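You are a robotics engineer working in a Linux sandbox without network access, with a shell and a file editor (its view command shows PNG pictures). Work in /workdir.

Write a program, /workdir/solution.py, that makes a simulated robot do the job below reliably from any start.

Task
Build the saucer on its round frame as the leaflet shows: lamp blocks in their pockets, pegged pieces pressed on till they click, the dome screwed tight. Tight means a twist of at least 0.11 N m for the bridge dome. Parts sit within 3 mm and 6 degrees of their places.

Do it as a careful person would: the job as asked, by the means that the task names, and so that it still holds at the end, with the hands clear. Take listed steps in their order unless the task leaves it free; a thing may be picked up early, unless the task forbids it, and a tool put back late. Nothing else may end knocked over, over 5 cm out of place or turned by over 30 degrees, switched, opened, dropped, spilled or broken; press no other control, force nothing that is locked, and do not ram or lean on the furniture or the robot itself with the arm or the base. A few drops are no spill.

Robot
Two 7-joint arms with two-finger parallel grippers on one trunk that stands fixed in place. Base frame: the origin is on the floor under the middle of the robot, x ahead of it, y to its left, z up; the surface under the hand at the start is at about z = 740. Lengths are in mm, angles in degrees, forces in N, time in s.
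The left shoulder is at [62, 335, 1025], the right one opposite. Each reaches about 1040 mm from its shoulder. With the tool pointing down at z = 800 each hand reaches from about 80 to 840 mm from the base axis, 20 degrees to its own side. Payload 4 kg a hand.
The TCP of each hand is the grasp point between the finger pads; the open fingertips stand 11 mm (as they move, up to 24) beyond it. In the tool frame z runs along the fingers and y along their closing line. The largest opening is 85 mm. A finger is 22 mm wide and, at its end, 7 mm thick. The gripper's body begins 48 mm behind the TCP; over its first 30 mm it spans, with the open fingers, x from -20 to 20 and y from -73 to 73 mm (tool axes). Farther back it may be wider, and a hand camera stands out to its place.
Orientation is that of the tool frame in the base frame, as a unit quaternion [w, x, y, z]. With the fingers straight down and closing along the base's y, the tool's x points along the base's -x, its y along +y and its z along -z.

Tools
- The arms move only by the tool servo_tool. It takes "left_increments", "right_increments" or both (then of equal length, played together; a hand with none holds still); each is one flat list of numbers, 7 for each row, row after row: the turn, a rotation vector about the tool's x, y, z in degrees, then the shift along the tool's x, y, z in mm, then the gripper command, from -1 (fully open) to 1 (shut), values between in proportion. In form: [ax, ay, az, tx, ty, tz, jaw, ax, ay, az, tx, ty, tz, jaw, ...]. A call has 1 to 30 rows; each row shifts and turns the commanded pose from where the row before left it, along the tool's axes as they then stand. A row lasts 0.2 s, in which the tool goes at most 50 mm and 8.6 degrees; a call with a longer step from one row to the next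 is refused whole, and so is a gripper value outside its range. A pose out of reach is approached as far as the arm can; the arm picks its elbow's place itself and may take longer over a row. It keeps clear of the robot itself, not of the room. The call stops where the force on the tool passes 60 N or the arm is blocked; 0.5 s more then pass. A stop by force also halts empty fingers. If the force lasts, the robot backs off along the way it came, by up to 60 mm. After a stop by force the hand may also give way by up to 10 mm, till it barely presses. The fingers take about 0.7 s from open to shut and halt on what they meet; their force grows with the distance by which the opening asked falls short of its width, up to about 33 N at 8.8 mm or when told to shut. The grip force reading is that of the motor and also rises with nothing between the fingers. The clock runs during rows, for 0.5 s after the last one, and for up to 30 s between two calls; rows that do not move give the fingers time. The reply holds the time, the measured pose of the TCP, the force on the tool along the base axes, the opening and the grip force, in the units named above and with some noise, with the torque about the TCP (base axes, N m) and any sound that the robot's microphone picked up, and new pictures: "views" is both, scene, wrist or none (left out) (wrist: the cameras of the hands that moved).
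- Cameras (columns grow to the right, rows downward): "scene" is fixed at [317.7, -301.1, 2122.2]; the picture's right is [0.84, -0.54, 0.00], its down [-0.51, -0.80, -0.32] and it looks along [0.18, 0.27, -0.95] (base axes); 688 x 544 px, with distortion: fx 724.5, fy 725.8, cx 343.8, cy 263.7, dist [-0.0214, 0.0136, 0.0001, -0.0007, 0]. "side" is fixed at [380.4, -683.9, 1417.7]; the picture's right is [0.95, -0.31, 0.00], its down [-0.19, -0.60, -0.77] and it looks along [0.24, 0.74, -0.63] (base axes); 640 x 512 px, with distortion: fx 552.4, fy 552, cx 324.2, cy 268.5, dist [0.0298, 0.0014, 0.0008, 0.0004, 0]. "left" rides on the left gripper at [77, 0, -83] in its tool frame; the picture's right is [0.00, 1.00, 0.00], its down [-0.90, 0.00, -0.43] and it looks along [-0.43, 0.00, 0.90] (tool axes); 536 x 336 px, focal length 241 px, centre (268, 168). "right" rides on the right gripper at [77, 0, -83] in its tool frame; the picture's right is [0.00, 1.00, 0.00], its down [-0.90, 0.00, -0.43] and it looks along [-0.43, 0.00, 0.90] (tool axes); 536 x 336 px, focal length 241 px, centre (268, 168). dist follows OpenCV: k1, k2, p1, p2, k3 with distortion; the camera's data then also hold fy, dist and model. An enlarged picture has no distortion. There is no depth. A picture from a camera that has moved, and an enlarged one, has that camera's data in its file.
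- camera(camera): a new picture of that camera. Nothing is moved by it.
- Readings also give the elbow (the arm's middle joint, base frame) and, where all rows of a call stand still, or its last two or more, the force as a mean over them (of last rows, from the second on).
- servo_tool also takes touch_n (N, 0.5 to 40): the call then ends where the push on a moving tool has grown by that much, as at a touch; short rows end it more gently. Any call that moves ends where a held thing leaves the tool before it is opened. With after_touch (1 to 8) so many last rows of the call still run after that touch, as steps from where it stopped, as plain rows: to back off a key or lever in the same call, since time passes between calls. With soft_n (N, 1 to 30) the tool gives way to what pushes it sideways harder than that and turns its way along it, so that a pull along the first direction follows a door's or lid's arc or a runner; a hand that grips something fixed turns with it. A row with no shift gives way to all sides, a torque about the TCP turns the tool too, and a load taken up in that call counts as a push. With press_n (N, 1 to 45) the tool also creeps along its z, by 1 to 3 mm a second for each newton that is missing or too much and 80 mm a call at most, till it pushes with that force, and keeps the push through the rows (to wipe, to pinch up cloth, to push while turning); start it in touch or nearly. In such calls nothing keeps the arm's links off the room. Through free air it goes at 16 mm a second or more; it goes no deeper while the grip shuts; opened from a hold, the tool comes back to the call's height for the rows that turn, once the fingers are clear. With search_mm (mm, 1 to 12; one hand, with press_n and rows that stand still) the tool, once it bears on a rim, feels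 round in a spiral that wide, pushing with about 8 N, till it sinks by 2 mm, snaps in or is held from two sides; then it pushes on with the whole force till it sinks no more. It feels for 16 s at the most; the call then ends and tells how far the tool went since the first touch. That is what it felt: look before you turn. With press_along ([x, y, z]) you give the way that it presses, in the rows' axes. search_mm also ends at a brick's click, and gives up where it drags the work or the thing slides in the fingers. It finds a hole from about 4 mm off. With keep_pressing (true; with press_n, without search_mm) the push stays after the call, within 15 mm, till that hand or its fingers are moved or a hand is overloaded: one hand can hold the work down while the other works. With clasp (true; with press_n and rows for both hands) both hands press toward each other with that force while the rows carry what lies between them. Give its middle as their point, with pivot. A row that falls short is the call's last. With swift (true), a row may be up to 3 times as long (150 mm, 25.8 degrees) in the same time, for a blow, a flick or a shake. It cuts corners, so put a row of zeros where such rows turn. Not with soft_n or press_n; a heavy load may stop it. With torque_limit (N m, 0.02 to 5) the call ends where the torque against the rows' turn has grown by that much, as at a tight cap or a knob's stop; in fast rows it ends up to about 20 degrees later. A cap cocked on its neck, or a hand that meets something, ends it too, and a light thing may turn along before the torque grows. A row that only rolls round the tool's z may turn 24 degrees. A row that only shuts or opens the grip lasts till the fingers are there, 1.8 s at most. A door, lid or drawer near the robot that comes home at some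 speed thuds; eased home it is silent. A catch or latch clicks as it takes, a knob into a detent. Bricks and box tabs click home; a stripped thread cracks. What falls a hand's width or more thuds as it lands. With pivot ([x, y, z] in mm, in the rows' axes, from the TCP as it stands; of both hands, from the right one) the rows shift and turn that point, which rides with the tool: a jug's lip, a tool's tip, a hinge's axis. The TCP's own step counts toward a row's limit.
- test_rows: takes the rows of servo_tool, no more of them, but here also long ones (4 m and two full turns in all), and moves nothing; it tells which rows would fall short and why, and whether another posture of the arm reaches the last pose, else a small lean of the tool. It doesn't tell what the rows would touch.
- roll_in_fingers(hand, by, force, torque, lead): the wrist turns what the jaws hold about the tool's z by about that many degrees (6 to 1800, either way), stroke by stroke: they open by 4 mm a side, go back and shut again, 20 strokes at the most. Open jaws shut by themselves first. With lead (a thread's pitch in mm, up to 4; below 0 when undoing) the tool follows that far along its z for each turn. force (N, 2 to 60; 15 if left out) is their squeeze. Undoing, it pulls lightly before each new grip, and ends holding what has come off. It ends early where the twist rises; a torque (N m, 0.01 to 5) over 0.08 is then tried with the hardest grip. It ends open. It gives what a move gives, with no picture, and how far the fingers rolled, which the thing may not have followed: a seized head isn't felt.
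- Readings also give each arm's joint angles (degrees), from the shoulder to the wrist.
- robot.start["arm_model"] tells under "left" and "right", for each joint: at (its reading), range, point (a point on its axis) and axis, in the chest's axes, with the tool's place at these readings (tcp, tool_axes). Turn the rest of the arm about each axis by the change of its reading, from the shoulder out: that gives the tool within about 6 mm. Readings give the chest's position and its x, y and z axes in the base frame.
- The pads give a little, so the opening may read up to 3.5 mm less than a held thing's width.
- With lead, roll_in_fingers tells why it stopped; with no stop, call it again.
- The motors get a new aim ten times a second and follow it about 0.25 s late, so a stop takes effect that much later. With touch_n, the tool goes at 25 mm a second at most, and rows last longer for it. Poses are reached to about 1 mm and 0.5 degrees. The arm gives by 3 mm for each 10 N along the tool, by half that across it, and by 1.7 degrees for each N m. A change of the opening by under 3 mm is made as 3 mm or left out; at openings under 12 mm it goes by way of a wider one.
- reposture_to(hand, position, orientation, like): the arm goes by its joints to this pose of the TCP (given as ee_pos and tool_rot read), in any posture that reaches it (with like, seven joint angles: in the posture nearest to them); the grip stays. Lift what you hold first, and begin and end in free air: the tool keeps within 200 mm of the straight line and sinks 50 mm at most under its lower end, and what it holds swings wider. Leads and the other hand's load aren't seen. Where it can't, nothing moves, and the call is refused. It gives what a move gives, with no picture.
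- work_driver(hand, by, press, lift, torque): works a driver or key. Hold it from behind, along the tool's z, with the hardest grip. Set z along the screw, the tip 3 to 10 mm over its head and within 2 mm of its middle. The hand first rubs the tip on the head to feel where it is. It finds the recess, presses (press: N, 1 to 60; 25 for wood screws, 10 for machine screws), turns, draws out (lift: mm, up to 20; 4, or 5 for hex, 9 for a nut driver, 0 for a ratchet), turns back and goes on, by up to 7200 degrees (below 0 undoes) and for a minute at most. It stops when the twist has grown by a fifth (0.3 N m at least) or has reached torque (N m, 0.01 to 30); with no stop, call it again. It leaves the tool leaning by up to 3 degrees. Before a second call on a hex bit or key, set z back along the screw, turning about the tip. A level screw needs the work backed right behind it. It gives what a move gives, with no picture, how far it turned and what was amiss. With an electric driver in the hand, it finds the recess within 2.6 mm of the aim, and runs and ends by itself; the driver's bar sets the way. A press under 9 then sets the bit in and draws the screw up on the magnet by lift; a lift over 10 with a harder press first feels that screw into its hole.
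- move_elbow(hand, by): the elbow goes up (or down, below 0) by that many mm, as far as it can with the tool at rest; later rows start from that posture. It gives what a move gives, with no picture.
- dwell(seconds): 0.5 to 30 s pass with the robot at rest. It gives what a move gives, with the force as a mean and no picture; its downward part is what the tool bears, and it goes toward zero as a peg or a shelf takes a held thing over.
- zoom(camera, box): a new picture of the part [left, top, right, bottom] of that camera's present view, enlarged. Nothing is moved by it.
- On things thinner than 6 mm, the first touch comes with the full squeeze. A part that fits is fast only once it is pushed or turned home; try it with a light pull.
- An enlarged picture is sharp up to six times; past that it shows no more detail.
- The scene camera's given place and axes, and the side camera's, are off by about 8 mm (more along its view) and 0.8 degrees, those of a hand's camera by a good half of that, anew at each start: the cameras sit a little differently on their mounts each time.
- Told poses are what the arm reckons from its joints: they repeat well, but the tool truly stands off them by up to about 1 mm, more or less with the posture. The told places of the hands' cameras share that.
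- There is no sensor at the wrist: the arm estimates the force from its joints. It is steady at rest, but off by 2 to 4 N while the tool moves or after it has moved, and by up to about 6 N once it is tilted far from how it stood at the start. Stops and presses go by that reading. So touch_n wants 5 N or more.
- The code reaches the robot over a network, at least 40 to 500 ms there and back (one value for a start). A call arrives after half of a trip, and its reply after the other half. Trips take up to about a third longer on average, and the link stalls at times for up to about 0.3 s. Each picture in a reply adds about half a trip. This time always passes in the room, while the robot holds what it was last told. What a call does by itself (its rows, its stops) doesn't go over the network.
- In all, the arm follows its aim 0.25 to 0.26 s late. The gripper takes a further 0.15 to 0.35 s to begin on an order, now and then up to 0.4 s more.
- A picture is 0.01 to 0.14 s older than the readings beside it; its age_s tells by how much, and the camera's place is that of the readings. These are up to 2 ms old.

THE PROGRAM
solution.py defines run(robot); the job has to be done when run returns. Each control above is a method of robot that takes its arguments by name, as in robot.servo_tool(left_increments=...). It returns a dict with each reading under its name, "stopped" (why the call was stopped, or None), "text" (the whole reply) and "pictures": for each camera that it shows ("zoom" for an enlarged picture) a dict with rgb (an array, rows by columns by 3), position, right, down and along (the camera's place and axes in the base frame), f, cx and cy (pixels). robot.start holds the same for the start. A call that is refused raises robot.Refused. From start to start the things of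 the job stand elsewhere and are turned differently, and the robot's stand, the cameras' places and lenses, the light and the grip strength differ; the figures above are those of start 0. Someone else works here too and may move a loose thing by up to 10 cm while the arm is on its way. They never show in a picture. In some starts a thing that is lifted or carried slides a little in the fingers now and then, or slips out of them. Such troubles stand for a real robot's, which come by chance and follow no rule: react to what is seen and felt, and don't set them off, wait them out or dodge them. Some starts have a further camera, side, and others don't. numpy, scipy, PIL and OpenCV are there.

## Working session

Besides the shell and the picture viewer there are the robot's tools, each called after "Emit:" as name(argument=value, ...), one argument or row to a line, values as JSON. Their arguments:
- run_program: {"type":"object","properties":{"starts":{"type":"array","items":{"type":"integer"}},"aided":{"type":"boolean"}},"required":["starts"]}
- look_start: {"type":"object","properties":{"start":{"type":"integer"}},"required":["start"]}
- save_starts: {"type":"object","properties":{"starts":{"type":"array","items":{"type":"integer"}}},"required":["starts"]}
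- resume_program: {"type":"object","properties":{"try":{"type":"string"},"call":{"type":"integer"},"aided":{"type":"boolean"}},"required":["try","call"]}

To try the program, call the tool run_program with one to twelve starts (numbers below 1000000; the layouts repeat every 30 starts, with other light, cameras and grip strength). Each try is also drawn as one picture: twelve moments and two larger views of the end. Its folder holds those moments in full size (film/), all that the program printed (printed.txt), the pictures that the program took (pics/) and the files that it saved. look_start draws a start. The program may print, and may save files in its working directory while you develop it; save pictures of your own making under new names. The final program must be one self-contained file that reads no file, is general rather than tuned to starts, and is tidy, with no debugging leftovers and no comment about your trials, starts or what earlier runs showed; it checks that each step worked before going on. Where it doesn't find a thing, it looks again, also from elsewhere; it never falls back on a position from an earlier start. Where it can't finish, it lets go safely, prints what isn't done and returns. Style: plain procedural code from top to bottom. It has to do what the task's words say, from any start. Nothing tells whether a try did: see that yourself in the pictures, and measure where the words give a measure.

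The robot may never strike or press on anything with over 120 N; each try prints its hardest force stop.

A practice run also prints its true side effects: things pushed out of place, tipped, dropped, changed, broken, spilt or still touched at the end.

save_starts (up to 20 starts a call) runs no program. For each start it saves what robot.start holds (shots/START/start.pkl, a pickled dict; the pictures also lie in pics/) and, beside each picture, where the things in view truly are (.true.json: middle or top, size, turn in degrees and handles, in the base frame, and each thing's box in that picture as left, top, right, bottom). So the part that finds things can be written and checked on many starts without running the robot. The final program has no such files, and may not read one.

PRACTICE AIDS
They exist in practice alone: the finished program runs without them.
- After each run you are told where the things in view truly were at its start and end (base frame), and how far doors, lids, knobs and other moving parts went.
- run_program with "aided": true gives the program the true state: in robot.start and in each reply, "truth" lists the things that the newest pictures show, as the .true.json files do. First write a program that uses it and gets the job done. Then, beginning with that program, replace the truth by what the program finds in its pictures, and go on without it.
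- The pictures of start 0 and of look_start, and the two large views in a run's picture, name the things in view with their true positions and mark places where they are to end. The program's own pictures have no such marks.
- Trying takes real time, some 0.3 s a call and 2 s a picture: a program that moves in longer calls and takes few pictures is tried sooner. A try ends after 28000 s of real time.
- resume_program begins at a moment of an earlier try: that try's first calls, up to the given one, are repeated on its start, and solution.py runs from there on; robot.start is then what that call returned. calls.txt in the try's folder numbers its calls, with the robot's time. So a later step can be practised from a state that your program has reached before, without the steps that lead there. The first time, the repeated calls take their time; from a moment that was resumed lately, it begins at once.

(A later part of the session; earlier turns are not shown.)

```bash
cd /workdir && cat src/40_cam.py src/50_shapes.py src/55_gripper.py
```

```text
# ---------------------------------------------------------------- cameras

MOUNT = shift(77, 0, -83) @ turn([0, -25.5, 0]) @ yaw(90)  # a hand camera in its tool frame
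WIDTH, HEIGHT, FOCAL = 536, 336, 240.7


def camera_pose(view):
    return view["tool"] @ S["mount"][view["hand"]]


def project(view, points):
    """The pixels of points in the base frame."""
    d = apply(inv(camera_pose(view)), points)
    return view["centre"] + view["f"] * d[..., :2] / np.maximum(d[..., 2:], 1)


def picture(hand, box):
    """An enlarged picture of a part of a hand camera's view."""
    shot = S["robot"].zoom(camera=hand, box=[float(v) for v in box])["pictures"]["zoom"]
    told = shift(shot["position"])
    told[:3, :3] = Rotation.from_matrix(np.stack([shot["right"], shot["down"], shot["along"]], 1)).as_matrix()
    return {"hand": hand, "tool": told @ inv(MOUNT), "read": tool(hand), "gap": gap(hand), "rgb": shot["rgb"],
            "f": shot["f"], "centre": np.array([shot["cx"], shot["cy"]]) - 0.5}


def picture_of(hand, points, margin):
    """A picture that takes in some points and a margin around them, as far as the camera's view allows."""
    size = np.array([WIDTH, HEIGHT])
    whole = {"hand": hand, "tool": tool(hand), "f": FOCAL, "centre": size / 2}
    pixels = project(whole, points)
    spare = margin * FOCAL / np.linalg.norm(np.mean(points, 0) - camera_pose(whole)[:3, 3])
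    low, high = np.clip(pixels.min(0) - spare, 0, size), np.clip(pixels.max(0) + spare, 0, size)
    extent = size * np.clip(((high - low) / size).max(), 0.17, 1)
    corner = np.clip((low + high - extent) / 2, 0, size - extent)
    return picture(hand, np.round([*corner, *(corner + extent)]))


def looking(point, distance, facing, lean=25.5):
    """The tool pose whose camera has a point a little above the middle of its view.

    With the usual lean the camera looks straight down; facing is the tool's yaw.
    """
    T = yaw(facing) @ turn([0, lean, 0]) @ DOWN
    sight = (T @ MOUNT)[:3, :3] @ unit([0, -0.12, 1])
    return placed(T @ MOUNT, point - distance * sight) @ inv(MOUNT)


def leaned_into_reach(hand, T, point, most=45):
    """A tool pose tipped about a point towards the shoulder, or away from it, until the arm gets there."""
    axis = unit(np.cross(UP, S["arms"][hand]["shoulder"] - T[:3, 3]))
    for angle in sorted(range(-most, most + 1, 3), key=abs):
        tipped = about(point, angle * axis) @ T
        if within_reach(hand, tipped, 12):
            return tipped
    return T


# ---------------------------------------------------------------- shapes


def piece(rings, colour, cut=0):
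    """Outlines stacked from bottom to top.  With cut 1 it is a hollow from above, with -1 from below."""
    return {"rings": np.array(rings, float), "colour": colour, "cut": cut}


def drum(profile, colour, cut=0):
    """A round piece from a list of (radius, height)."""
    angles = np.linspace(0, 360, max(24, int(2.2 * np.max(profile, 0)[0])), endpoint=False)
    return piece([polar(r, angles, z) for r, z in profile], colour, cut)


def block(profile, colour, cut=0):
    """A square piece from a list of (half length, half width, height)."""
    along, across = (np.linspace(-1, 1, max(2, int(half)), endpoint=False) for half in profile[0][:2])
    x = np.r_[along, 1 + 0 * across, -along, -1 + 0 * across]
    y = np.r_[-1 + 0 * along, across, 1 + 0 * along, -across]
    return piece([np.c_[a * x, b * y, z + 0 * x] for a, b, z in profile], colour, cut)


def sector(inner, outer, half, low, high, colour, cut=0):
    """A piece of a ring about the saucer's axis.  Its heights are functions of the radius."""
    side = np.linspace(inner, outer, int((outer - inner) / 2.2), endpoint=False)
    out, back = (np.linspace(-half, half, int(r * half / 65) + 2, endpoint=False) for r in (outer, inner))
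    r = np.r_[side, outer + 0 * out, inner + outer - side, inner + 0 * back]
    angle = np.r_[-half + 0 * side, out, half + 0 * side, -back]
    return piece([polar(r, angle, low(r)), polar(r, angle, high(r))], colour, cut)


def moved(T, *pieces):
    return [{**p, "rings": apply(T, p["rings"])} for p in pieces]


def units(vectors):
    return vectors / np.maximum(np.linalg.norm(vectors, axis=-1, keepdims=True), 1e-9)


def mesh(p):
    """The edges of a piece as rows of (middle, stretch, normal, other normal), and its side faces."""
    rings = p["rings"] * [1, 1, -1] if p["cut"] < 0 else p["rings"]
    rings = rings[::-1] if p["cut"] < 0 else rings
    along = np.roll(rings, -1, 1) - rings
    middles = rings + along / 2
    rise = np.diff(rings, axis=0)
    sides = units(np.cross(along[1:] + along[:-1], np.diff(middles, axis=0))) * (-1 if p["cut"] else 1)
    faces = np.concatenate([0 * sides[:1] - UP, sides, 0 * sides[:1] + UP])
    edges = [np.stack([middles, along, faces[:-1], faces[1:]], -2).reshape(-1, 4, 3)]
    spots = []
    for band, normals in enumerate(sides):
        count = int(np.abs(rise[band, :, 2]).max() / 2.5 + 0.7)
        for share in (np.arange(count) + 0.5) / max(count, 1):
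            points = rings[band] + share * rise[band]
            edges.append(np.stack([points, rise[band] / count, np.roll(normals, 1, 0), normals], 1))
            spots.append(np.stack([points + along[band] / 2, normals], 1))
    edges, spots = np.concatenate(edges), np.concatenate(spots + [np.zeros((0, 2, 3))])
    flip = [1, 1, -1 if p["cut"] < 0 else 1]
    return edges * flip, spots * flip


def cells_of(solid, points):
    """Where points, in a solid's own frame, lie on its height maps."""
    cells = ((points[..., :2] - solid["low"][:2]) / solid["cell"] + 0.5).astype(int)
    cells = np.clip(cells, 0, np.array(solid["top"].shape) - 1)
    return cells[..., 0], cells[..., 1]


def contains(solid, points):
    cells = cells_of(solid, points)
    return (points[..., 2] < solid["top"][cells]) & (points[..., 2] > solid["bottom"][cells])


def build(pieces, cell=0.4):
    """A solid: its height maps on a grid, the edges that may show, and spots of its surface with their colours."""
    corners = np.concatenate([p["rings"].reshape(-1, 3) for p in pieces])
    low, high = corners.min(0) - 2.5 * cell, corners.max(0) + 2.5 * cell
    x, y = np.meshgrid(*(np.arange(low[i], high[i], cell) for i in (0, 1)), indexing="ij")
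    radius = np.hypot(x, y)
    top, bottom, paint = np.full(x.shape, -99.0), np.full(x.shape, 99.0), np.zeros(x.shape, np.uint8)
    for p in pieces:
        for ring in p["rings"]:
            outline = np.round((ring[:, 1::-1] - low[1::-1]) / cell * 16).astype(np.int32)
            where = np.nonzero(cv2.fillPoly(np.zeros(x.shape, np.uint8), [outline], 1, shift=4))
            radii = np.hypot(ring[:, 0], ring[:, 1])
            z = np.interp(radius[where], np.sort(radii), ring[np.argsort(radii), 2])
            before = top[where]
            if p["cut"] >= 0:
                top[where] = np.minimum(before, z) if p["cut"] else np.maximum(before, z)
            if p["cut"] <= 0:
                bottom[where] = np.maximum(bottom[where], z) if p["cut"] else np.minimum(bottom[where], z)
            paint[where] = np.where(top[where] != before, COLOURS.index(p["colour"]), paint[where])
    solid = {"low": low, "high": high, "cell": cell, "top": top, "bottom": bottom}

    meshes = [mesh(p) for p in pieces]
    edges = np.concatenate([m[0] for m in meshes])
    steep = np.where(np.abs(edges[:, 2:3, 2]) < np.abs(edges[:, 3:4, 2]), edges[:, 2], edges[:, 3])
    flat = (edges[:, 2] + edges[:, 3] - steep)[:, 2:] * UP
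    bent = (edges[:, 2] * edges[:, 3]).sum(1) < 0.99999
    solid["edges"] = edges[bent & ~contains(solid, edges[:, 0] + 1.75 * cell * steep - 0.03 * flat)]

    plain = (cv2.dilate(paint, np.ones((5, 5))) == cv2.erode(paint, np.ones((5, 5)))) & (top > bottom)
    every = int(np.clip(np.sqrt(plain.sum() / 300), 3, 10))
    plain &= (np.indices(x.shape) % every == 0).all(0)
    lids = [np.stack([np.c_[x[plain], y[plain], z[plain]], np.tile(way * UP, (plain.sum(), 1))], 1)
            for z, way in ((top, 1), (bottom, -1))]
    spots = np.concatenate(lids + [m[1] for m in meshes])
    colours = np.concatenate([paint[plain], np.full(plain.sum(), COLOURS.index(pieces[0]["colour"]))]
                             + [np.full(len(m[1]), COLOURS.index(p["colour"])) for m, p in zip(meshes, pieces)])
    bare = ~contains(solid, spots[:, 0] + 1.75 * cell * spots[:, 1])
    solid["spots"], solid["colours"] = spots[bare], colours[bare]
    solid["points"] = np.concatenate([solid["edges"][:, 0], solid["spots"][:, 0]])
    filled = top > bottom
    solid["areas"] = {COLOURS[c]: (paint[filled] == c).sum() * cell ** 2 for c in np.unique(solid["colours"])}
    solid["centre"] = np.array([x[filled].mean(), y[filled].mean(), (top + bottom)[filled].mean() / 2])
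    solid["size"] = np.linalg.norm(solid["points"] - solid["centre"], axis=1).max()
    return solid


# ---------------------------------------------------------------- the kit

# log(red / green) and log(blue / green), the spread of each, and the range of log brightness against the mat's
TINTS = {"grey": (0.02, -0.01, 0.17, 0.17, -0.1, 1.5), "black": (0.05, 0, 0.25, 0.25, -3, 0.25),
         "white": (0.02, 0, 0.15, 0.15, 0.7, 3), "cream": (0.05, -0.15, 0.15, 0.2, 0.4, 3),
         "amber": (0.2, -0.9, 0.35, 1.0, 0.2, 3), "metal": (0.1, -0.1, 0.3, 0.3, -1, 3),
         "red": (0.95, -0.1, 0.4, 0.4, -0.7, 1), "beacon": (1.15, -0.05, 0.9, 0.3, -1.5, 2),
         "orange": (0.62, -0.85, 0.33, 0.33, -0.1, 1.2), "yellow": (0.24, -1.3, 0.45, 0.45, 0, 1.2),
         "green": (-0.65, -0.56, 0.23, 0.23, -0.5, 0.7), "teal": (-0.68, 0.04, 0.23, 0.23, -0.2, 1),
         "blue": (-0.39, 0.59, 0.25, 0.25, -0.4, 0.8), "purple": (0.37, 0.56, 0.3, 0.3, -0.2, 1),
         "board": (-0.35, -0.35, 0.22, 0.22, -0.3, 0.9), "dome": (-0.45, 0.35, 0.3, 0.3, -0.8, 1.2),
         "mat": (-0.41, -0.19, 0.15, 0.15, -1.5, 0.6), "wood": (0.25, -0.32, 0.18, 0.18, -3, 3)}
COLOURS = list(TINTS)
FLOOR, DECK = 3.0, 8.0  # the frame's floor and the top of its ribs
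PANELS = {"yellow": 96, "blue": 152, "red": 40, "black": -40, "orange": -96, "green": -152}
HULLS = {"teal": -68, "white": 180, "purple": 68}
KIT = ["yellow panel", "blue panel", "red panel", "orange panel", "green panel", "teal hull", "purple hull",
       "black panel", "white hull", "tower", "board", "dome", "beacon", "wedge", "lamp"]  # the most distinct first
ROUND = ("tower", "dome", "beacon")
POCKET = 94.5  # the radius at which the lamps sit
MAT = 10.0  # the mat's thickness
WALL = 210.0  # how far the table reaches beyond the mat's left edge; there is a wall
APRON = 40.0  # how far it reaches beyond the mat's front edge
LEAFLET = 430.0  # the leaflet's width


def level(z):
    return lambda r: z + 0 * r


def vault(inner, outer, high, drop, lift=0.0):
    """The top of a deck piece, which falls away towards its rim."""
    return lambda r: high + lift - drop * np.clip((r - inner) / (outer - inner), 0, 1) ** 1.6


def frame_pieces():
    pieces = [drum([(118, 0), (118, DECK)], "grey"), drum([(111, FLOOR), (111, DECK)], "grey", 1),
              drum([(76, FLOOR), (76, DECK)], "grey"), drum([(67, FLOOR), (67, DECK)], "grey", 1),
              drum([(32, FLOOR), (32, DECK)], "grey"), drum([(2.9, DECK), (2.9, 52.2), (2.1, 53)], "metal")]
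    for angle in (12, 68, 124, 180, -124, -68, -12):
        pieces += moved(yaw(angle) @ shift(72, 0, 0), block([(42, 2.6, FLOOR), (42, 2.6, DECK)], "grey"))
    bosses = [(94, a) for a in (26, 61, 78.5, 117, 131, 173, -166, -137, -113.5, -81, -61, -25)]
    bosses += [(50, a) for a in (46, 104, 151, -144, -104, -32)] + [(52, 0), (83, 0)]
    for r, angle in bosses:
        pieces += moved(shift(polar(r, angle)), drum([(5.2, FLOOR), (5.2, DECK)], "grey"),
                        drum([(1.8, DECK), (1.8, DECK + 5), (1.2, DECK + 6)], "grey"))
    for y in (-14, 14):
        pieces += moved(shift(4.8, y, 0), drum([(1.8, DECK), (1.8, DECK + 3), (1.2, DECK + 3.5)], "grey"))
    for colour, angle in PANELS.items():
        pieces += moved(shift(polar(81.5, angle)), drum([(5.2, FLOOR), (5.2, FLOOR + 0.1)], colour))
        pieces += moved(pocket_seat(angle), block([(14.4, 6.4, 0), (14.4, 6.4, 4.6)], "grey"),
                        block([(12.5, 5.0, 0), (13.3, 5.3, 4.6)], "grey", 1))
    for colour, angle in HULLS.items():
        pieces += moved(shift(polar(50, angle + 14)), drum([(5.2, FLOOR), (5.2, FLOOR + 0.1)], colour))
    return pieces


def pocket_seat(angle):
    return yaw(angle) @ shift(POCKET, 0, FLOOR) @ yaw(90)


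def lamp_pieces():
    pieces = [block([(12, 4.5, 0), (12, 4.5, 12)], "cream")]
    for x in (-7, 0, 7):
        pieces += moved(shift(x, 0, 0), drum([(2.1, 12), (2.1, 12.6)], "amber"))
    return pieces


def panel_pieces(colour):
    top = 72, 117, 14.7, 5.6
    return [sector(72, 117, 27.5, level(0), vault(*top), "grey"),
            sector(76.5, 92.5, 11, vault(*top), vault(*top, 0.4), colour)]


def hull_pieces(colour):
    top = 28, 71, 28, 4
    return [sector(28, 71, 55.5, level(0), vault(*top), "grey"),
            sector(35.7, 47.8, 36.4, vault(*top), vault(*top, 0.4), colour)]


def wedge_pieces():
    top = 28, 117, 28, 8
    pieces = [sector(28, 117, 11.5, level(0), vault(*top), "grey")]
    pieces += moved(shift(9.5, 0, 0), sector(20.5, 105.5, 11.5, level(0), level(18), "grey", -1))
    for x in (52, 83):
        pieces += moved(shift(x, 0, 0), drum([(5, 0), (5, 18)], "grey"), drum([(2.4, 0), (2.4, 7)], "grey", -1))
    return pieces + moved(shift(92, 0, 0), block([(19.8, 12.9, 20), (19.8, 12.9, 33.5)], "grey")) + moved(
        shift(90, 0, 0), drum([(2.4, 33.5), (2.4, 41.6)], "grey"))


def board_pieces():
    pieces = [drum([(23, 8), (23, 9.6)], "board"), drum([(8, 0), (8, 19)], "black"),
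              drum([(3.45, 0), (3.45, 19)], "black", 1)]
    pieces += moved(shift(-16.5, 0, 0), block([(3.5, 7, 9.6), (3.5, 7, 14.9)], "white"))
    for angle in range(-120, 121, 40):
        pieces += moved(yaw(angle) @ shift(18, 0, 0), block([(1.5, 2, 9.6), (1.5, 2, 11)], "cream"))
    return pieces


def tower_pieces():
    return [drum([(26.5, 0), (27, 0.5), (27, 34.6), (25, 36.6)], "grey"), drum([(24.5, 0), (24.5, 22)], "grey", -1),
            drum([(3.4, 0), (3.4, 36.6)], "black", 1)]


def dome_pieces():
    cap = [(19.4 * np.sin(a), 19.4 * np.cos(a) - 2.4) for a in np.radians(np.linspace(50.2, 4, 8))]
    return [drum([(16, 0), (16, 9.3)], "metal"), drum(cap, "dome")]


def beacon_pieces():
    return [drum([(6.9, 0), (6.9, 12.2), (6.1, 13)], "beacon")]


def seat_of(name):
    """A thing's place in the frame's own axes."""
    places = {"dome": (0, 0, DECK + 36.6), "beacon": (90, 0, DECK + 33.7)}
    return yaw({**PANELS, **HULLS}.get(name.split()[0], 0)) @ shift(*places.get(name, (0, 0, DECK)))


def steps():
    """The leaflet's steps in their order: the name of each thing and its place."""
    names = ["board", *(colour + " panel" for colour in PANELS), *(colour + " hull" for colour in HULLS),
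             "wedge", "tower", "dome", "beacon"]
    return [("lamp", pocket_seat(angle)) for angle in PANELS.values()] + [(name, seat_of(name)) for name in names]


def make_solids():
    pieces = {"frame": frame_pieces(), "lamp": lamp_pieces(), "board": board_pieces(), "wedge": wedge_pieces(),
              "tower": tower_pieces(), "dome": dome_pieces(), "beacon": beacon_pieces()}
    pieces.update({colour + " panel": panel_pieces(colour) for colour in PANELS})
    pieces.update({colour + " hull": hull_pieces(colour) for colour in HULLS})
    S["pieces"] = pieces
    S["solids"] = {name: build(pieces[name]) for name in pieces}


# ---------------------------------------------------------------- the gripper's shape

def fingertip(opening):
    """How far the fingertips stand beyond the TCP."""
    return np.sqrt(57.5 ** 2 - (opening / 2 - 5.7) ** 2) - 33


def gripper_boxes(opening):
    """The hand as boxes (lowest corner, highest corner) in the tool frame, from the fingertips upwards."""
    tip, pad = fingertip(opening), opening / 2
    finger = [[[-11, pad, tip - 20], [11, pad + 7.5, tip]],
              [[-13.5, pad, tip - 40], [13.5, pad + 15, tip - 20]],
              [[-19, pad, -78], [19, pad + 33, tip - 40]]]
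    boxes = [[[a[0], min(s * a[1], s * b[1]), a[2]], [b[0], max(s * a[1], s * b[1]), b[2]]]
             for a, b in finger for s in (1, -1)]
    body = [[[-20, -pad - 1, -78], [20, pad + 1, -48]], [[-20, -68, -105], [20, 68, -60]],
            [[-58, -42, -125], [42, 42, -72]], [[-46, -46, -330], [46, 46, -125]]]
    cameras = [[[35, -16, -125], [104, 16, -74]], [[30, -48, -190], [82, 48, -125]]]
    return np.array(boxes + body + cameras, float)


def hand_points(opening):
    """Points all over the hand, in the tool frame."""
    points = []
    for low, high in gripper_boxes(opening):
        counts = np.ceil((high - low) / 10).astype(int)
        shares = np.argwhere(np.ones(counts + 1)) / counts
        points.append(low + (high - low) * shares[((shares == 0) | (shares == 1)).any(1)])
    return np.concatenate(points)
```

```bash
cd /workdir && cat src/60_fit.py src/65_search.py
```

```text
# ---------------------------------------------------------------- fitting a solid's edges to pictures

def span_in_box(starts, rays, low, high):
    """The shares of their lengths at which rays enter and leave a box."""
    rays = np.where(np.abs(rays) < 1e-9, 1e-9, rays)
    a, b = (low - starts) / rays, (high - starts) / rays
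    return np.maximum(np.minimum(a, b).max(-1), 0), np.minimum(np.maximum(a, b).min(-1), 1)


def behind(solid, pose, points, eye):
    """Which points a solid hides from the eye."""
    starts = apply(inv(pose), points)
    rays = apply(inv(pose), eye) - starts
    enter, leave = span_in_box(starts, rays, solid["low"], solid["high"])
    hidden = leave > enter
    shares = enter[hidden, None] + (leave - enter)[hidden, None] * np.linspace(0, 1, 28) ** 1.5
    hidden[hidden] = contains(solid, starts[hidden, None] + shares[..., None] * rays[hidden, None]).any(1)
    return hidden


def in_sight(solid, pose, view, points, normals, others=()):
    """Which surface points lie in the picture, hidden neither by solids nor by the fingers."""
    eye = camera_pose(view)[:3, 3]
    pixels = project(view, points)
    seen = ((pixels > 4) & (pixels < np.array(view["rgb"].shape[1::-1]) - 5)).all(1)
    starts = apply(inv(view["tool"]), points[seen])[:, None]
    boxes = gripper_boxes(view["gap"])[:8] + [[-1.2, -0.5, 0], [1.2, 0.5, 1.2]]
    enter, leave = span_in_box(starts, apply(inv(view["tool"]), eye) - starts, boxes[:, 0], boxes[:, 1])
    seen[seen] = (leave < enter).all(1)
    lifted = points + 1.75 * solid["cell"] * normals + 0.5 * units(eye - points)
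    for other in [(solid, pose), *others]:
        seen[seen] = ~behind(*other, lifted[seen], eye)
    return seen


def facing_edges(solid, pose, towards):
    """The creases and outlines that face an eye: points, directions, outward normals and how clear they are."""
    edges = solid["edges"] @ pose[:3, :3].T
    points, directions, normals = edges[:, 0] + pose[:3, 3], edges[:, 1], edges[:, 2:]
    front = (normals * (towards - points)[:, None]).sum(2) > 0
    crease = (normals[:, 0] * normals[:, 1]).sum(1) < 0.85
    shown = (front[:, 0] != front[:, 1]) | (front[:, 0] & crease)
    normals = normals[shown] * front[shown, :, None]
    lit = normals[:, :, 2].max(1)
    clear = np.interp(lit, [0.2, 0.8], [0.3, 1.0])
    return points[shown], directions[shown], units(normals.sum(1)), clear


def evenly(keep, stretches, most):
    """The numbers of some of the kept edges, evenly spread over their length."""
    lengths = np.linalg.norm(stretches, axis=1) * keep
    return np.nonzero(np.diff(np.floor(np.cumsum(lengths) / max(lengths.sum() / most, 1.0)), prepend=0))[0]


def visible_edges(solid, pose, view, others=(), most=700):
    points, directions, normals, clear = facing_edges(solid, pose, camera_pose(view)[:3, 3])
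    keep = evenly(in_sight(solid, pose, view, points, normals, others), directions, most)
    return apply(inv(pose), points[keep]), units(directions[keep]) @ pose[:3, :3], clear[keep]


def smoothed(view, level):
    """The picture, made smaller by so many halvings."""
    if level not in view.setdefault("levels", {}):
        view["levels"][level] = cv2.pyrDown(smoothed(view, level - 1)) if level else cv2.GaussianBlur(
            view["rgb"].astype(np.float32), (0, 0), 0.7)
    return view["levels"][level]


def find_edges(view, pixels, normals, reach):
    """Looks along each normal for the nearest clear edge.  Gives its offset in pixels and its strength."""
    level = int(np.clip(np.log2(reach / 4.5), 0, 3))
    scale = 2 ** level
    offsets = np.arange(-np.ceil(2 * reach / scale) - 2, np.ceil(2 * reach / scale) + 3) / 2
    line = pixels[:, None] / scale + offsets[:, None] * normals[:, None]
    beside = 1.3 * normals[:, None, ::-1] * [1, -1]
    colours = sum(cv2.remap(smoothed(view, level), (line + side * beside).astype(np.float32), None,
                            cv2.INTER_CUBIC, borderMode=cv2.BORDER_REPLICATE) for side in (-1, 0, 1)) / 3
    slope = np.linalg.norm(colours[:, 2:] - colours[:, :-2], axis=2)
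    before, here, after, offsets = slope[:, :-2], slope[:, 1:-1], slope[:, 2:], offsets[2:-2] * scale
    strength = np.where((here >= before) & (here > after), here / (here + 15), 0)
    best = np.arange(len(pixels)), np.argmax(strength * np.exp(-0.5 * (offsets / reach) ** 2), 1)
    fine = 0.25 * scale * (before[best] - after[best]) / np.minimum(before[best] - 2 * here[best] + after[best], -1e-6)
    return offsets[best[1]] + np.clip(fine, -scale / 4, scale / 4), strength[best]


def edge_rows(solid, pose, view, edges, reach):
    """For each edge point: how a motion of the solid shifts it, its miss (both in mm) and its strength."""
    camera = camera_pose(view)
    points = apply(pose, edges[0])
    pixels = project(view, points)
    normals = units((project(view, points + 0.1 * edges[1] @ pose[:3, :3].T) - pixels)[:, ::-1] * [1, -1])
    local = apply(inv(camera), points)
    size = np.maximum(local[:, 2], 20) / view["f"]
    pull = np.c_[normals, -(normals * local[:, :2]).sum(1) / np.maximum(local[:, 2], 20)] @ camera[:3, :3].T
    offsets, strength = find_edges(view, pixels, normals, np.clip(reach / size.mean(), 1.6, 50))
    levers = np.radians(np.cross(points - apply(pose, solid["centre"]), pull))
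    return np.c_[pull, levers], offsets * size, strength, size.mean()


def nudged(solid, pose, step):
    return shift(step[:3]) @ about(apply(pose, solid["centre"]), step[3:]) @ pose


def fit(solid, pose, views, reaches=(5, 3, 2, 1, 0.5), doubt=(10, 10, 10, 15, 15, 15), others=(), axes=np.eye(4)):
    """Moves a solid till its edges lie on those of the pictures.

    The search for edges narrows through the reaches.  The doubt tells how far the given pose may be off,
    along and about the given axes.  Gives the pose, the share of the edges that were met, and the information matrix.
    """
    weigh = np.kron(np.eye(2), axes[:3, :3]) / doubt
    prior, start = weigh @ weigh.T, pose
    met, information = 0.0, prior
    for reach in reaches:
        seen = [(view, visible_edges(solid, pose, view, others)) for view in views]
        seen = [(view, edges) for view, edges in seen if len(edges[0]) > 8]
        if not seen:
            return pose, 0.0, prior
        clear = np.concatenate([edges[2] for _, edges in seen])
        for _ in range(2):
            rows = [edge_rows(solid, pose, view, edges, reach) for view, edges in seen]
            J, miss, strength = (np.concatenate([row[i] for row in rows]) for i in range(3))
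            pixel = np.concatenate([np.full(len(row[1]), row[3]) for row in rows])
            spread = np.maximum(reach / 3, 0.5 * pixel + 0.05)
            gone = np.r_[apply(pose, solid["centre"]) - apply(start, solid["centre"]), rotvec(pose @ inv(start))]
            step = np.zeros(6)
            for softness in (2, 1.5, 1, 1):
                close = 1 / (1 + ((miss - J @ step) / (softness * spread)) ** 2)
                weights = 0.15 * clear * strength ** 2 * (close / spread) ** 2
                information = J.T @ (weights[:, None] * J) + prior
                step = np.linalg.solve(information, J.T @ (weights * miss) - prior @ gone)
            pose = nudged(solid, pose, step)
        hits = np.minimum(1.6 * strength, 1) * np.exp(-((miss - J @ step) / (pixel + 0.25)) ** 2)
        met = hits @ clear / clear.sum()
    return pose, met, information


def around(pose, mm):
    """A pose, and others in a ring about it."""
    return [pose] + [shift(polar(mm, angle)) @ pose for angle in range(0, 360, 45)]


def looks_alike(solid, A, B, views):
    """Whether two poses differ in little but their distance from the cameras."""
    a, b = apply(A, solid["centre"]), apply(B, solid["centre"])
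    sights = [unit(a - camera_pose(view)[:3, 3]) for view in views]
    return np.linalg.norm(np.cross(b - a, sights), axis=1).max() < 1.2 and distance(A, B)[1] < 4


def best_fit(solid, starts, views, *arguments, **options):
    """Fits from the first start.  Unless that is very good, a different and clearly better fit replaces it."""
    first = fit(solid, starts[0], views, *arguments, **options)
    others = [fit(solid, start, views, *arguments, **options) for start in starts[1:] if first[1] < 0.85]
    better = [other for other in others if other[1] > first[1] + 0.08 and not looks_alike(solid, first[0], other[0], views)]
    return max([first] + better, key=lambda result: result[1])


# ---------------------------------------------------------------- finding a solid in pictures

def tints(rgb):
    rgb = np.log(rgb.astype(np.float32) + 4)
    return np.stack([rgb[..., 0] - rgb[..., 1], rgb[..., 2] - rgb[..., 1], np.log(np.exp(rgb).mean(-1))], -1)


def colour_cast(views):
    """How far a camera's tints are off, judged by the mat."""
    pixels = np.concatenate([tints(view["rgb"][::4, ::4]).reshape(-1, 3) for view in views])[:, :2]
    return np.median(pixels[pixels[:, 0] < -0.22], 0) - TINTS["mat"][:2]


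def true_tints(view, rgb):
    """Tints without the camera's cast, and brightness against that of the mat."""
    if "cast" not in view:
        pixels = tints(view["rgb"][::4, ::4]).reshape(-1, 3) - [*S["cast"][view["hand"]], 0]
        shades = np.where(pixels[:, 0] < -0.22, 0, np.where(pixels[:, 1] < -0.25, 0.33, 0.5))
        mat = pixels[:, 0] < -0.22
        lit = mat if mat.mean() > 0.1 else pixels[:, 2] > np.median(pixels[:, 2]) - 0.5
        view["cast"] = np.array([*S["cast"][view["hand"]], np.median((pixels[:, 2] - shades)[lit])], np.float32)
    return tints(rgb) - view["cast"]


def likeness(values, colour):
    """How well tints agree with a colour, from 0 to 1."""
    a, b, spread_a, spread_b, dark, bright = TINTS[colour]
    off = np.maximum(dark - values[..., 2], 0) + np.maximum(values[..., 2] - bright, 0)
    return np.exp(-np.hypot((values[..., 0] - a) / spread_a, (values[..., 1] - b) / spread_b) ** 3 - (off / 0.2) ** 2)


def ground(view, pixels, z):
    """Where the rays of pixels meet a level plane."""
    camera = camera_pose(view)
    pixels = np.asarray(pixels, float)
    rays = np.concatenate([(pixels - view["centre"]) / view["f"], 1 + 0 * pixels[..., :1]], -1) @ camera[:3, :3].T
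    return camera[:3, 3] + rays * (camera[2, 3] - z) / np.maximum(-rays[..., 2:], 0.5)


def level_view(view, grid, cell):
    """The true tints that a picture shows on a grid of points, its colours there, and where it shows them."""
    pixels = project(view, grid).astype(np.float32)
    size = np.linalg.norm(camera_pose(view)[2, 3] - grid[0, 0, 2]) / view["f"]
    level = int(np.clip(np.log2(cell / size), 0, 3))
    rgb = cv2.remap(smoothed(view, level), pixels / 2 ** level, None, cv2.INTER_LINEAR, borderMode=cv2.BORDER_REPLICATE)
    return true_tints(view, rgb), rgb, ((pixels > 1) & (pixels < np.array(view["rgb"].shape[1::-1]) - 2)).all(-1)


def level_grid(low, high, cell, z):
    x, y = np.meshgrid(np.arange(low[0], high[0], cell), np.arange(low[1], high[1], cell), indexing="ij")
    return np.stack([x, y, z + 0 * x], -1)


def covered(view, grid, points):
    """Where a thing, given by some points, and a margin around it hide a level grid from a camera."""
    eye, corner = camera_pose(view)[:3, 3], grid[0, 0]
    points = points[points[:, 2] < eye[2] - 40]
    cell, mask = grid[1, 0, 0] - corner[0], np.zeros(grid.shape[:2], np.uint8)
    if len(points):
        cells = (eye + (points - eye) * (eye[2] - corner[2]) / (eye[2] - points[:, 2:]) - corner) / cell
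        outline = cv2.convexHull(np.round(cells[:, 1::-1]).astype(np.int32))
        cv2.polylines(cv2.fillConvexPoly(mask, outline, 1), [outline], True, 1, int(16 / cell))
    return mask > 0


def plan(view, cell):
    """A picture redrawn as from straight above, with a blurred map of the directions of its edges."""
    if cell not in view.setdefault("plans", {}):
        corners = ground(view, [[0, 0], [WIDTH, 0], [0, HEIGHT], [WIDTH, HEIGHT]], S["table"] + 20)
        grid = level_grid(corners.min(0), corners.max(0), cell, S["table"] + 20)
        values, rgb, shown = level_view(view, grid, cell)
        shown &= ~covered(view, grid, S["leaflet"])
        gx, gy = (cv2.Sobel(rgb, -1, *order) / 8 for order in ((0, 1), (1, 0)))
        xx, yy, xy = (gx * gx).sum(2), (gy * gy).sum(2), (gx * gy).sum(2)
        field = np.stack([yy - xx, -2 * xy], -1) * (shown / (xx + yy + 15 ** 2))[..., None]
        view["plans"][cell] = {"corner": grid[0, 0].copy(), "tints": values, "shown": shown,
                               "field": 1.5 * cv2.GaussianBlur(field.astype(np.float32), (0, 0), 1.0)}
    return view["plans"][cell]


def upper_spots(solid, pose, sees):
    """The spots of a solid that face up and are seen, by their colours."""
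    points, normals = apply(pose, solid["spots"][:, 0]), solid["spots"][:, 1] @ pose[:3, :3].T
    keep = normals[:, 2] > 0.6
    keep[keep] = sees(points[keep], normals[keep])
    groups = {COLOURS[c]: points[keep & (solid["colours"] == c)] for c in np.unique(solid["colours"][keep])}
    return {colour: group[::len(group) // 40 + 1] for colour, group in groups.items() if len(group) > 2}


def template(solid, lie):
    """What a solid that lies a certain way shows from straight above."""
    pose = lie @ shift(-solid["centre"])

    def sees(points, normals):
        return ~behind(solid, pose, points + 0.7 * normals + 0.5 * UP, 1e4 * UP)

    points, stretches, normals, clear = facing_edges(solid, pose, 1e4 * UP)
    keep = evenly((clear > 0.6) & sees(points, normals), stretches, 30 + 2 * solid["size"])
    return {"pose": pose, "edges": points[keep], "angles": np.degrees(np.arctan2(*stretches[keep, 1::-1].T)),
            "spots": upper_spots(solid, pose, sees), "top": points[keep, 2].mean(),
            "foot": apply(pose, solid["points"])[:, 2].min()}


def lies(name):
    """The ways that a thing may lie, as turns from upright."""
    if name == "lamp":
        return [turn([0, pitch, 0]) @ turn([roll, 0, 0])
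                for roll, pitch in ((0, 0), (45, 0), (90, 0), (0, 38), (90, 38), (0, 90))]
    if name == "wedge":
        sides = [turn([side * roll, 0, 0]) @ yaw(-side * 11.5) for side in (1, -1) for roll in (45, 90, 125, 155)]
        return [np.eye(4), turn([180, 0, 0])] + sides
    if name == "board":
        return [np.eye(4)] + [turn(polar(lean, axis)) for lean in (28, 48) for axis in range(0, 360, 90)]
    pitches = {"beacon": [45, 90], "dome": [18, 33], "tower": [16]}.get(name, [])
    return [np.eye(4)] + [turn([0, pitch, 0]) for pitch in pitches]


def guesses(name, view, allowed):
    """Rough poses of a thing in one picture, each with a score.  allowed tells where its middle may be."""
    solid = S["solids"][name]
    cell = 1.0 if solid["size"] < 25 else 2.0 if solid["size"] < 100 else 2.5
    flat, eye, found = plan(view, cell), camera_pose(view)[:3, 3], []
    if "templates" not in solid:
        solid["templates"] = [template(solid, lie) for lie in lies(name)]
    colours = {colour: (likeness(flat["tints"], colour) * flat["shown"]).astype(np.float32)
               for colour in {colour for shape in solid["templates"] for colour in shape["spots"]}}
    grid = flat["corner"] + np.pad(cell * np.indices(flat["shown"].shape).transpose(1, 2, 0), [(0, 0), (0, 0), (0, 1)])
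    for shape in solid["templates"]:
        scale = (eye[2] - S["table"] - 20) / (eye[2] - S["table"] - 8 - shape["top"] + shape["foot"]) / cell
        likely = flat["shown"].copy()
        for colour, spots in shape["spots"].items():
            width = 2 * int(scale * np.hypot(*spots[:, :2].T).max()) + 3
            wanted = 0.25 * min(solid["areas"][colour] * scale ** 2, 0.5 * width ** 2)
            if name != "frame" or colour == "grey":
                likely &= cv2.boxFilter(colours[colour], -1, (width, width), normalize=False) > wanted
        cells = np.argwhere(likely)[allowed(grid[likely])]
        stride = int(np.sqrt(len(cells) / 1500)) + 1
        cells = cells[(cells % stride == 0).all(1)]
        if not len(cells):
            continue
        rim = int(scale * solid["size"]) + 2
        rows = flat["shown"].shape[1] + 2 * rim
        starts = (cells + rim) @ [rows, 1]
        field = np.pad(flat["field"][..., 0] + 1j * flat["field"][..., 1], rim).ravel()
        maps = {colour: np.pad(colours[colour], rim).ravel() for colour in shape["spots"]}
        angles = np.arange(0, 360, min(12, 200 * cell / solid["size"]))
        angles = angles[:1] if name in ROUND and tilt(shape["pose"]) < 1 else angles
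        scores = np.zeros((len(angles), len(cells)))
        for i, angle in enumerate(angles):
            def places(points):
                return starts[:, None] + np.round(scale * apply(yaw(angle), points)[:, :2]).astype(int) @ [rows, 1]

            wave = np.exp(-2j * np.radians(shape["angles"] + angle)).astype(np.complex64)
            scores[i] = (field[places(shape["edges"])] @ wave).real / len(wave)
            scores[i] += np.mean([maps[colour][places(spots)].mean(1) for colour, spots in shape["spots"].items()], 0)
        for _ in range(8 if name == "lamp" else 2):
            i, k = np.unravel_index(np.argmax(scores), scores.shape)
            pose = stood(solid, yaw(angles[i]) @ shape["pose"], shape["top"], eye, grid[tuple(cells[k])])
            found.append((scores[i, k], pose))
            near = np.hypot(*(cells - cells[k]).T) * cell < 0.6 * solid["size"]
            scores[np.ix_(np.abs(wrap(angles - np.array(angles[i]))) < (999 if name == "lamp" else 40), near)] = 0
    return found


def support(points):
    """The height of the mat or the table under points."""
    return S["table"] + MAT * on_mat(points)


def over_frame(points):
    """How high the frame, as far as it is built, stands over the mat under points."""
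    solid = S["solids"]["frame"]
    return np.maximum(solid["top"][cells_of(solid, apply(inv(S["frame"]), points))], 0) if "frame" in S else 0.0


def stood(solid, pose, top, eye, through):
    """Stands a centred solid on what is under it so that its top, seen from the eye, shows at a given point."""
    position = through
    for _ in range(2):
        points = apply(shift(*position[:2], 0) @ pose, solid["points"][::5])
        low = points[:, 2] < points[:, 2].min() + 3
        raised = 0 if solid is S["solids"]["frame"] else np.percentile(over_frame(points[low]), 80)
        z = support(points[low]).mean() + raised - points[:, 2].min()
        position = eye + (through - eye) * (z + top - eye[2]) / (through[2] - eye[2]) - top * UP
    return shift(position) @ pose


def colours_met(solid, pose, views, others=()):
    """How well the pictures show a solid's colours where they belong, from 0 to 1."""
    shares = {}
    for view in views:
        spots = upper_spots(solid, pose, lambda points, normals: in_sight(solid, pose, view, points, normals, others))
        for colour, points in spots.items():
            u, v = np.round(project(view, points)).astype(int).T
            shares.setdefault(colour, []).extend(likeness(true_tints(view, smoothed(view, 0)[v, u]), colour))
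    return np.mean([np.mean(share) for share in shares.values()]) if shares else 0.0


def showing(views, solid, pose, most=3):
    """The pictures that show a solid's middle, those from steepest above first."""
    middle = apply(pose, solid["centre"])
    views = [view for view in views if (np.abs(project(view, middle) - [WIDTH / 2, HEIGHT / 2]) < [WIDTH / 2, HEIGHT / 2]).all()]
    return sorted(views, key=lambda view: unit(middle - camera_pose(view)[:3, 3])[2])[:most]


def lights_showing(pose, view):
    """How squarely a lamp block's top faces a camera, and how much yellower it is where the lights belong."""
    spots = np.array([[x, y, 12.2] for y in (0, -3.2, 3.2) for x in (-7, 0, 7)])
    points = apply(pose, spots)
    if not in_sight(S["solids"]["lamp"], pose, view, points, np.tile(pose[:3, 2], (9, 1))).all():
        return 0.0, 0.0
    blue = tints(cv2.remap(smoothed(view, 0), project(view, points[None]).astype(np.float32), None, cv2.INTER_LINEAR))[0, :, 1]
    return unit(camera_pose(view)[:3, 3] - points[1]) @ pose[:3, 2], np.median(blue[3:]) - blue[:3].mean()


def right_way_up(pose, views):
    """A lamp block's outline fits two ways.  Its top shows the lights in some picture, its bottom in none."""
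    poses = pose, pose @ about([0, 0, 6], [180, 0, 0])
    sights = [(*lights_showing(poses[face], view), face) for face in (0, 1) for view in views]
    _, yellower, face = max(sights, key=lambda sight: sight[1] * min(sight[0], 0.4))
    return poses[face if yellower > 0.1 else 1 - max(sights)[2]]


def levelled(solid, pose):
    """A pose set exactly level, where the thing lies nearly so on flat ground."""
    axis = max((sign * pose[:3, i] for i in range(3) for sign in (1, -1)), key=lambda axis: axis[2])
    points = apply(pose, solid["points"])
    if angle_between(axis, UP) > 5 or np.ptp(support(points) + over_frame(points)) > 0:
        return pose
    return about(apply(pose, solid["centre"]), unit(np.cross(axis, UP)) * angle_between(axis, UP)) @ pose


def sunk(solid, pose):
    """The share of a solid that would lie inside the frame."""
    points = apply(pose, solid["points"])
    heights = over_frame(points)
    return np.mean((heights > 0) & (points[:, 2] < S["frame"][2, 3] + heights - 2))


def refined(name, pose, views, reaches=(6, 4, 3, 2, 1)):
    """How well the pictures agree with a rough pose once it is fitted to them, and that pose."""
    solid = S["solids"][name]
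    views = showing(views, solid, pose)
    others = [(S["solids"]["frame"], S["frame"])] if name != "frame" and on_frame(apply(pose, solid["centre"]), 30) else []
    scale = np.clip(solid["size"] / 30, 0.6, 1)
    pose, met, _ = fit(solid, pose, views, [scale * reach for reach in reaches], (5, 5, 4, 12, 12, 12), others)
    if name == "lamp" and views:
        pose, met, _ = fit(solid, right_way_up(pose, views), views, [0.5], others=others)
    return (2 * met + colours_met(solid, pose, views, others)) / 3 - (sunk(solid, pose) if others else 0), pose


def search(name, views, allowed, tries, alike):
    """The poses at which the pictures may show a thing, the best first, each with its agreement.

    So many guesses are tried in all, and so many at one place.
    """
    solid, places, found = S["solids"][name], [], []
    for score, pose in sorted((g for view in views for g in guesses(name, view, allowed)), key=lambda guess: -guess[0]):
        place = apply(pose, solid["centre"])
        near = sum(np.hypot(*(place - other)[:2]) < 0.8 * solid["size"] for other in places)
        if score > 0.45 and len(places) < tries and near < alike:
            places.append(place)
            found.append(refined(name, pose, views))
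    found = [(score, pose) for score, pose in found if allowed(apply(pose, [solid["centre"]]))[0]]
    return sorted(found, key=lambda entry: -entry[0])
```

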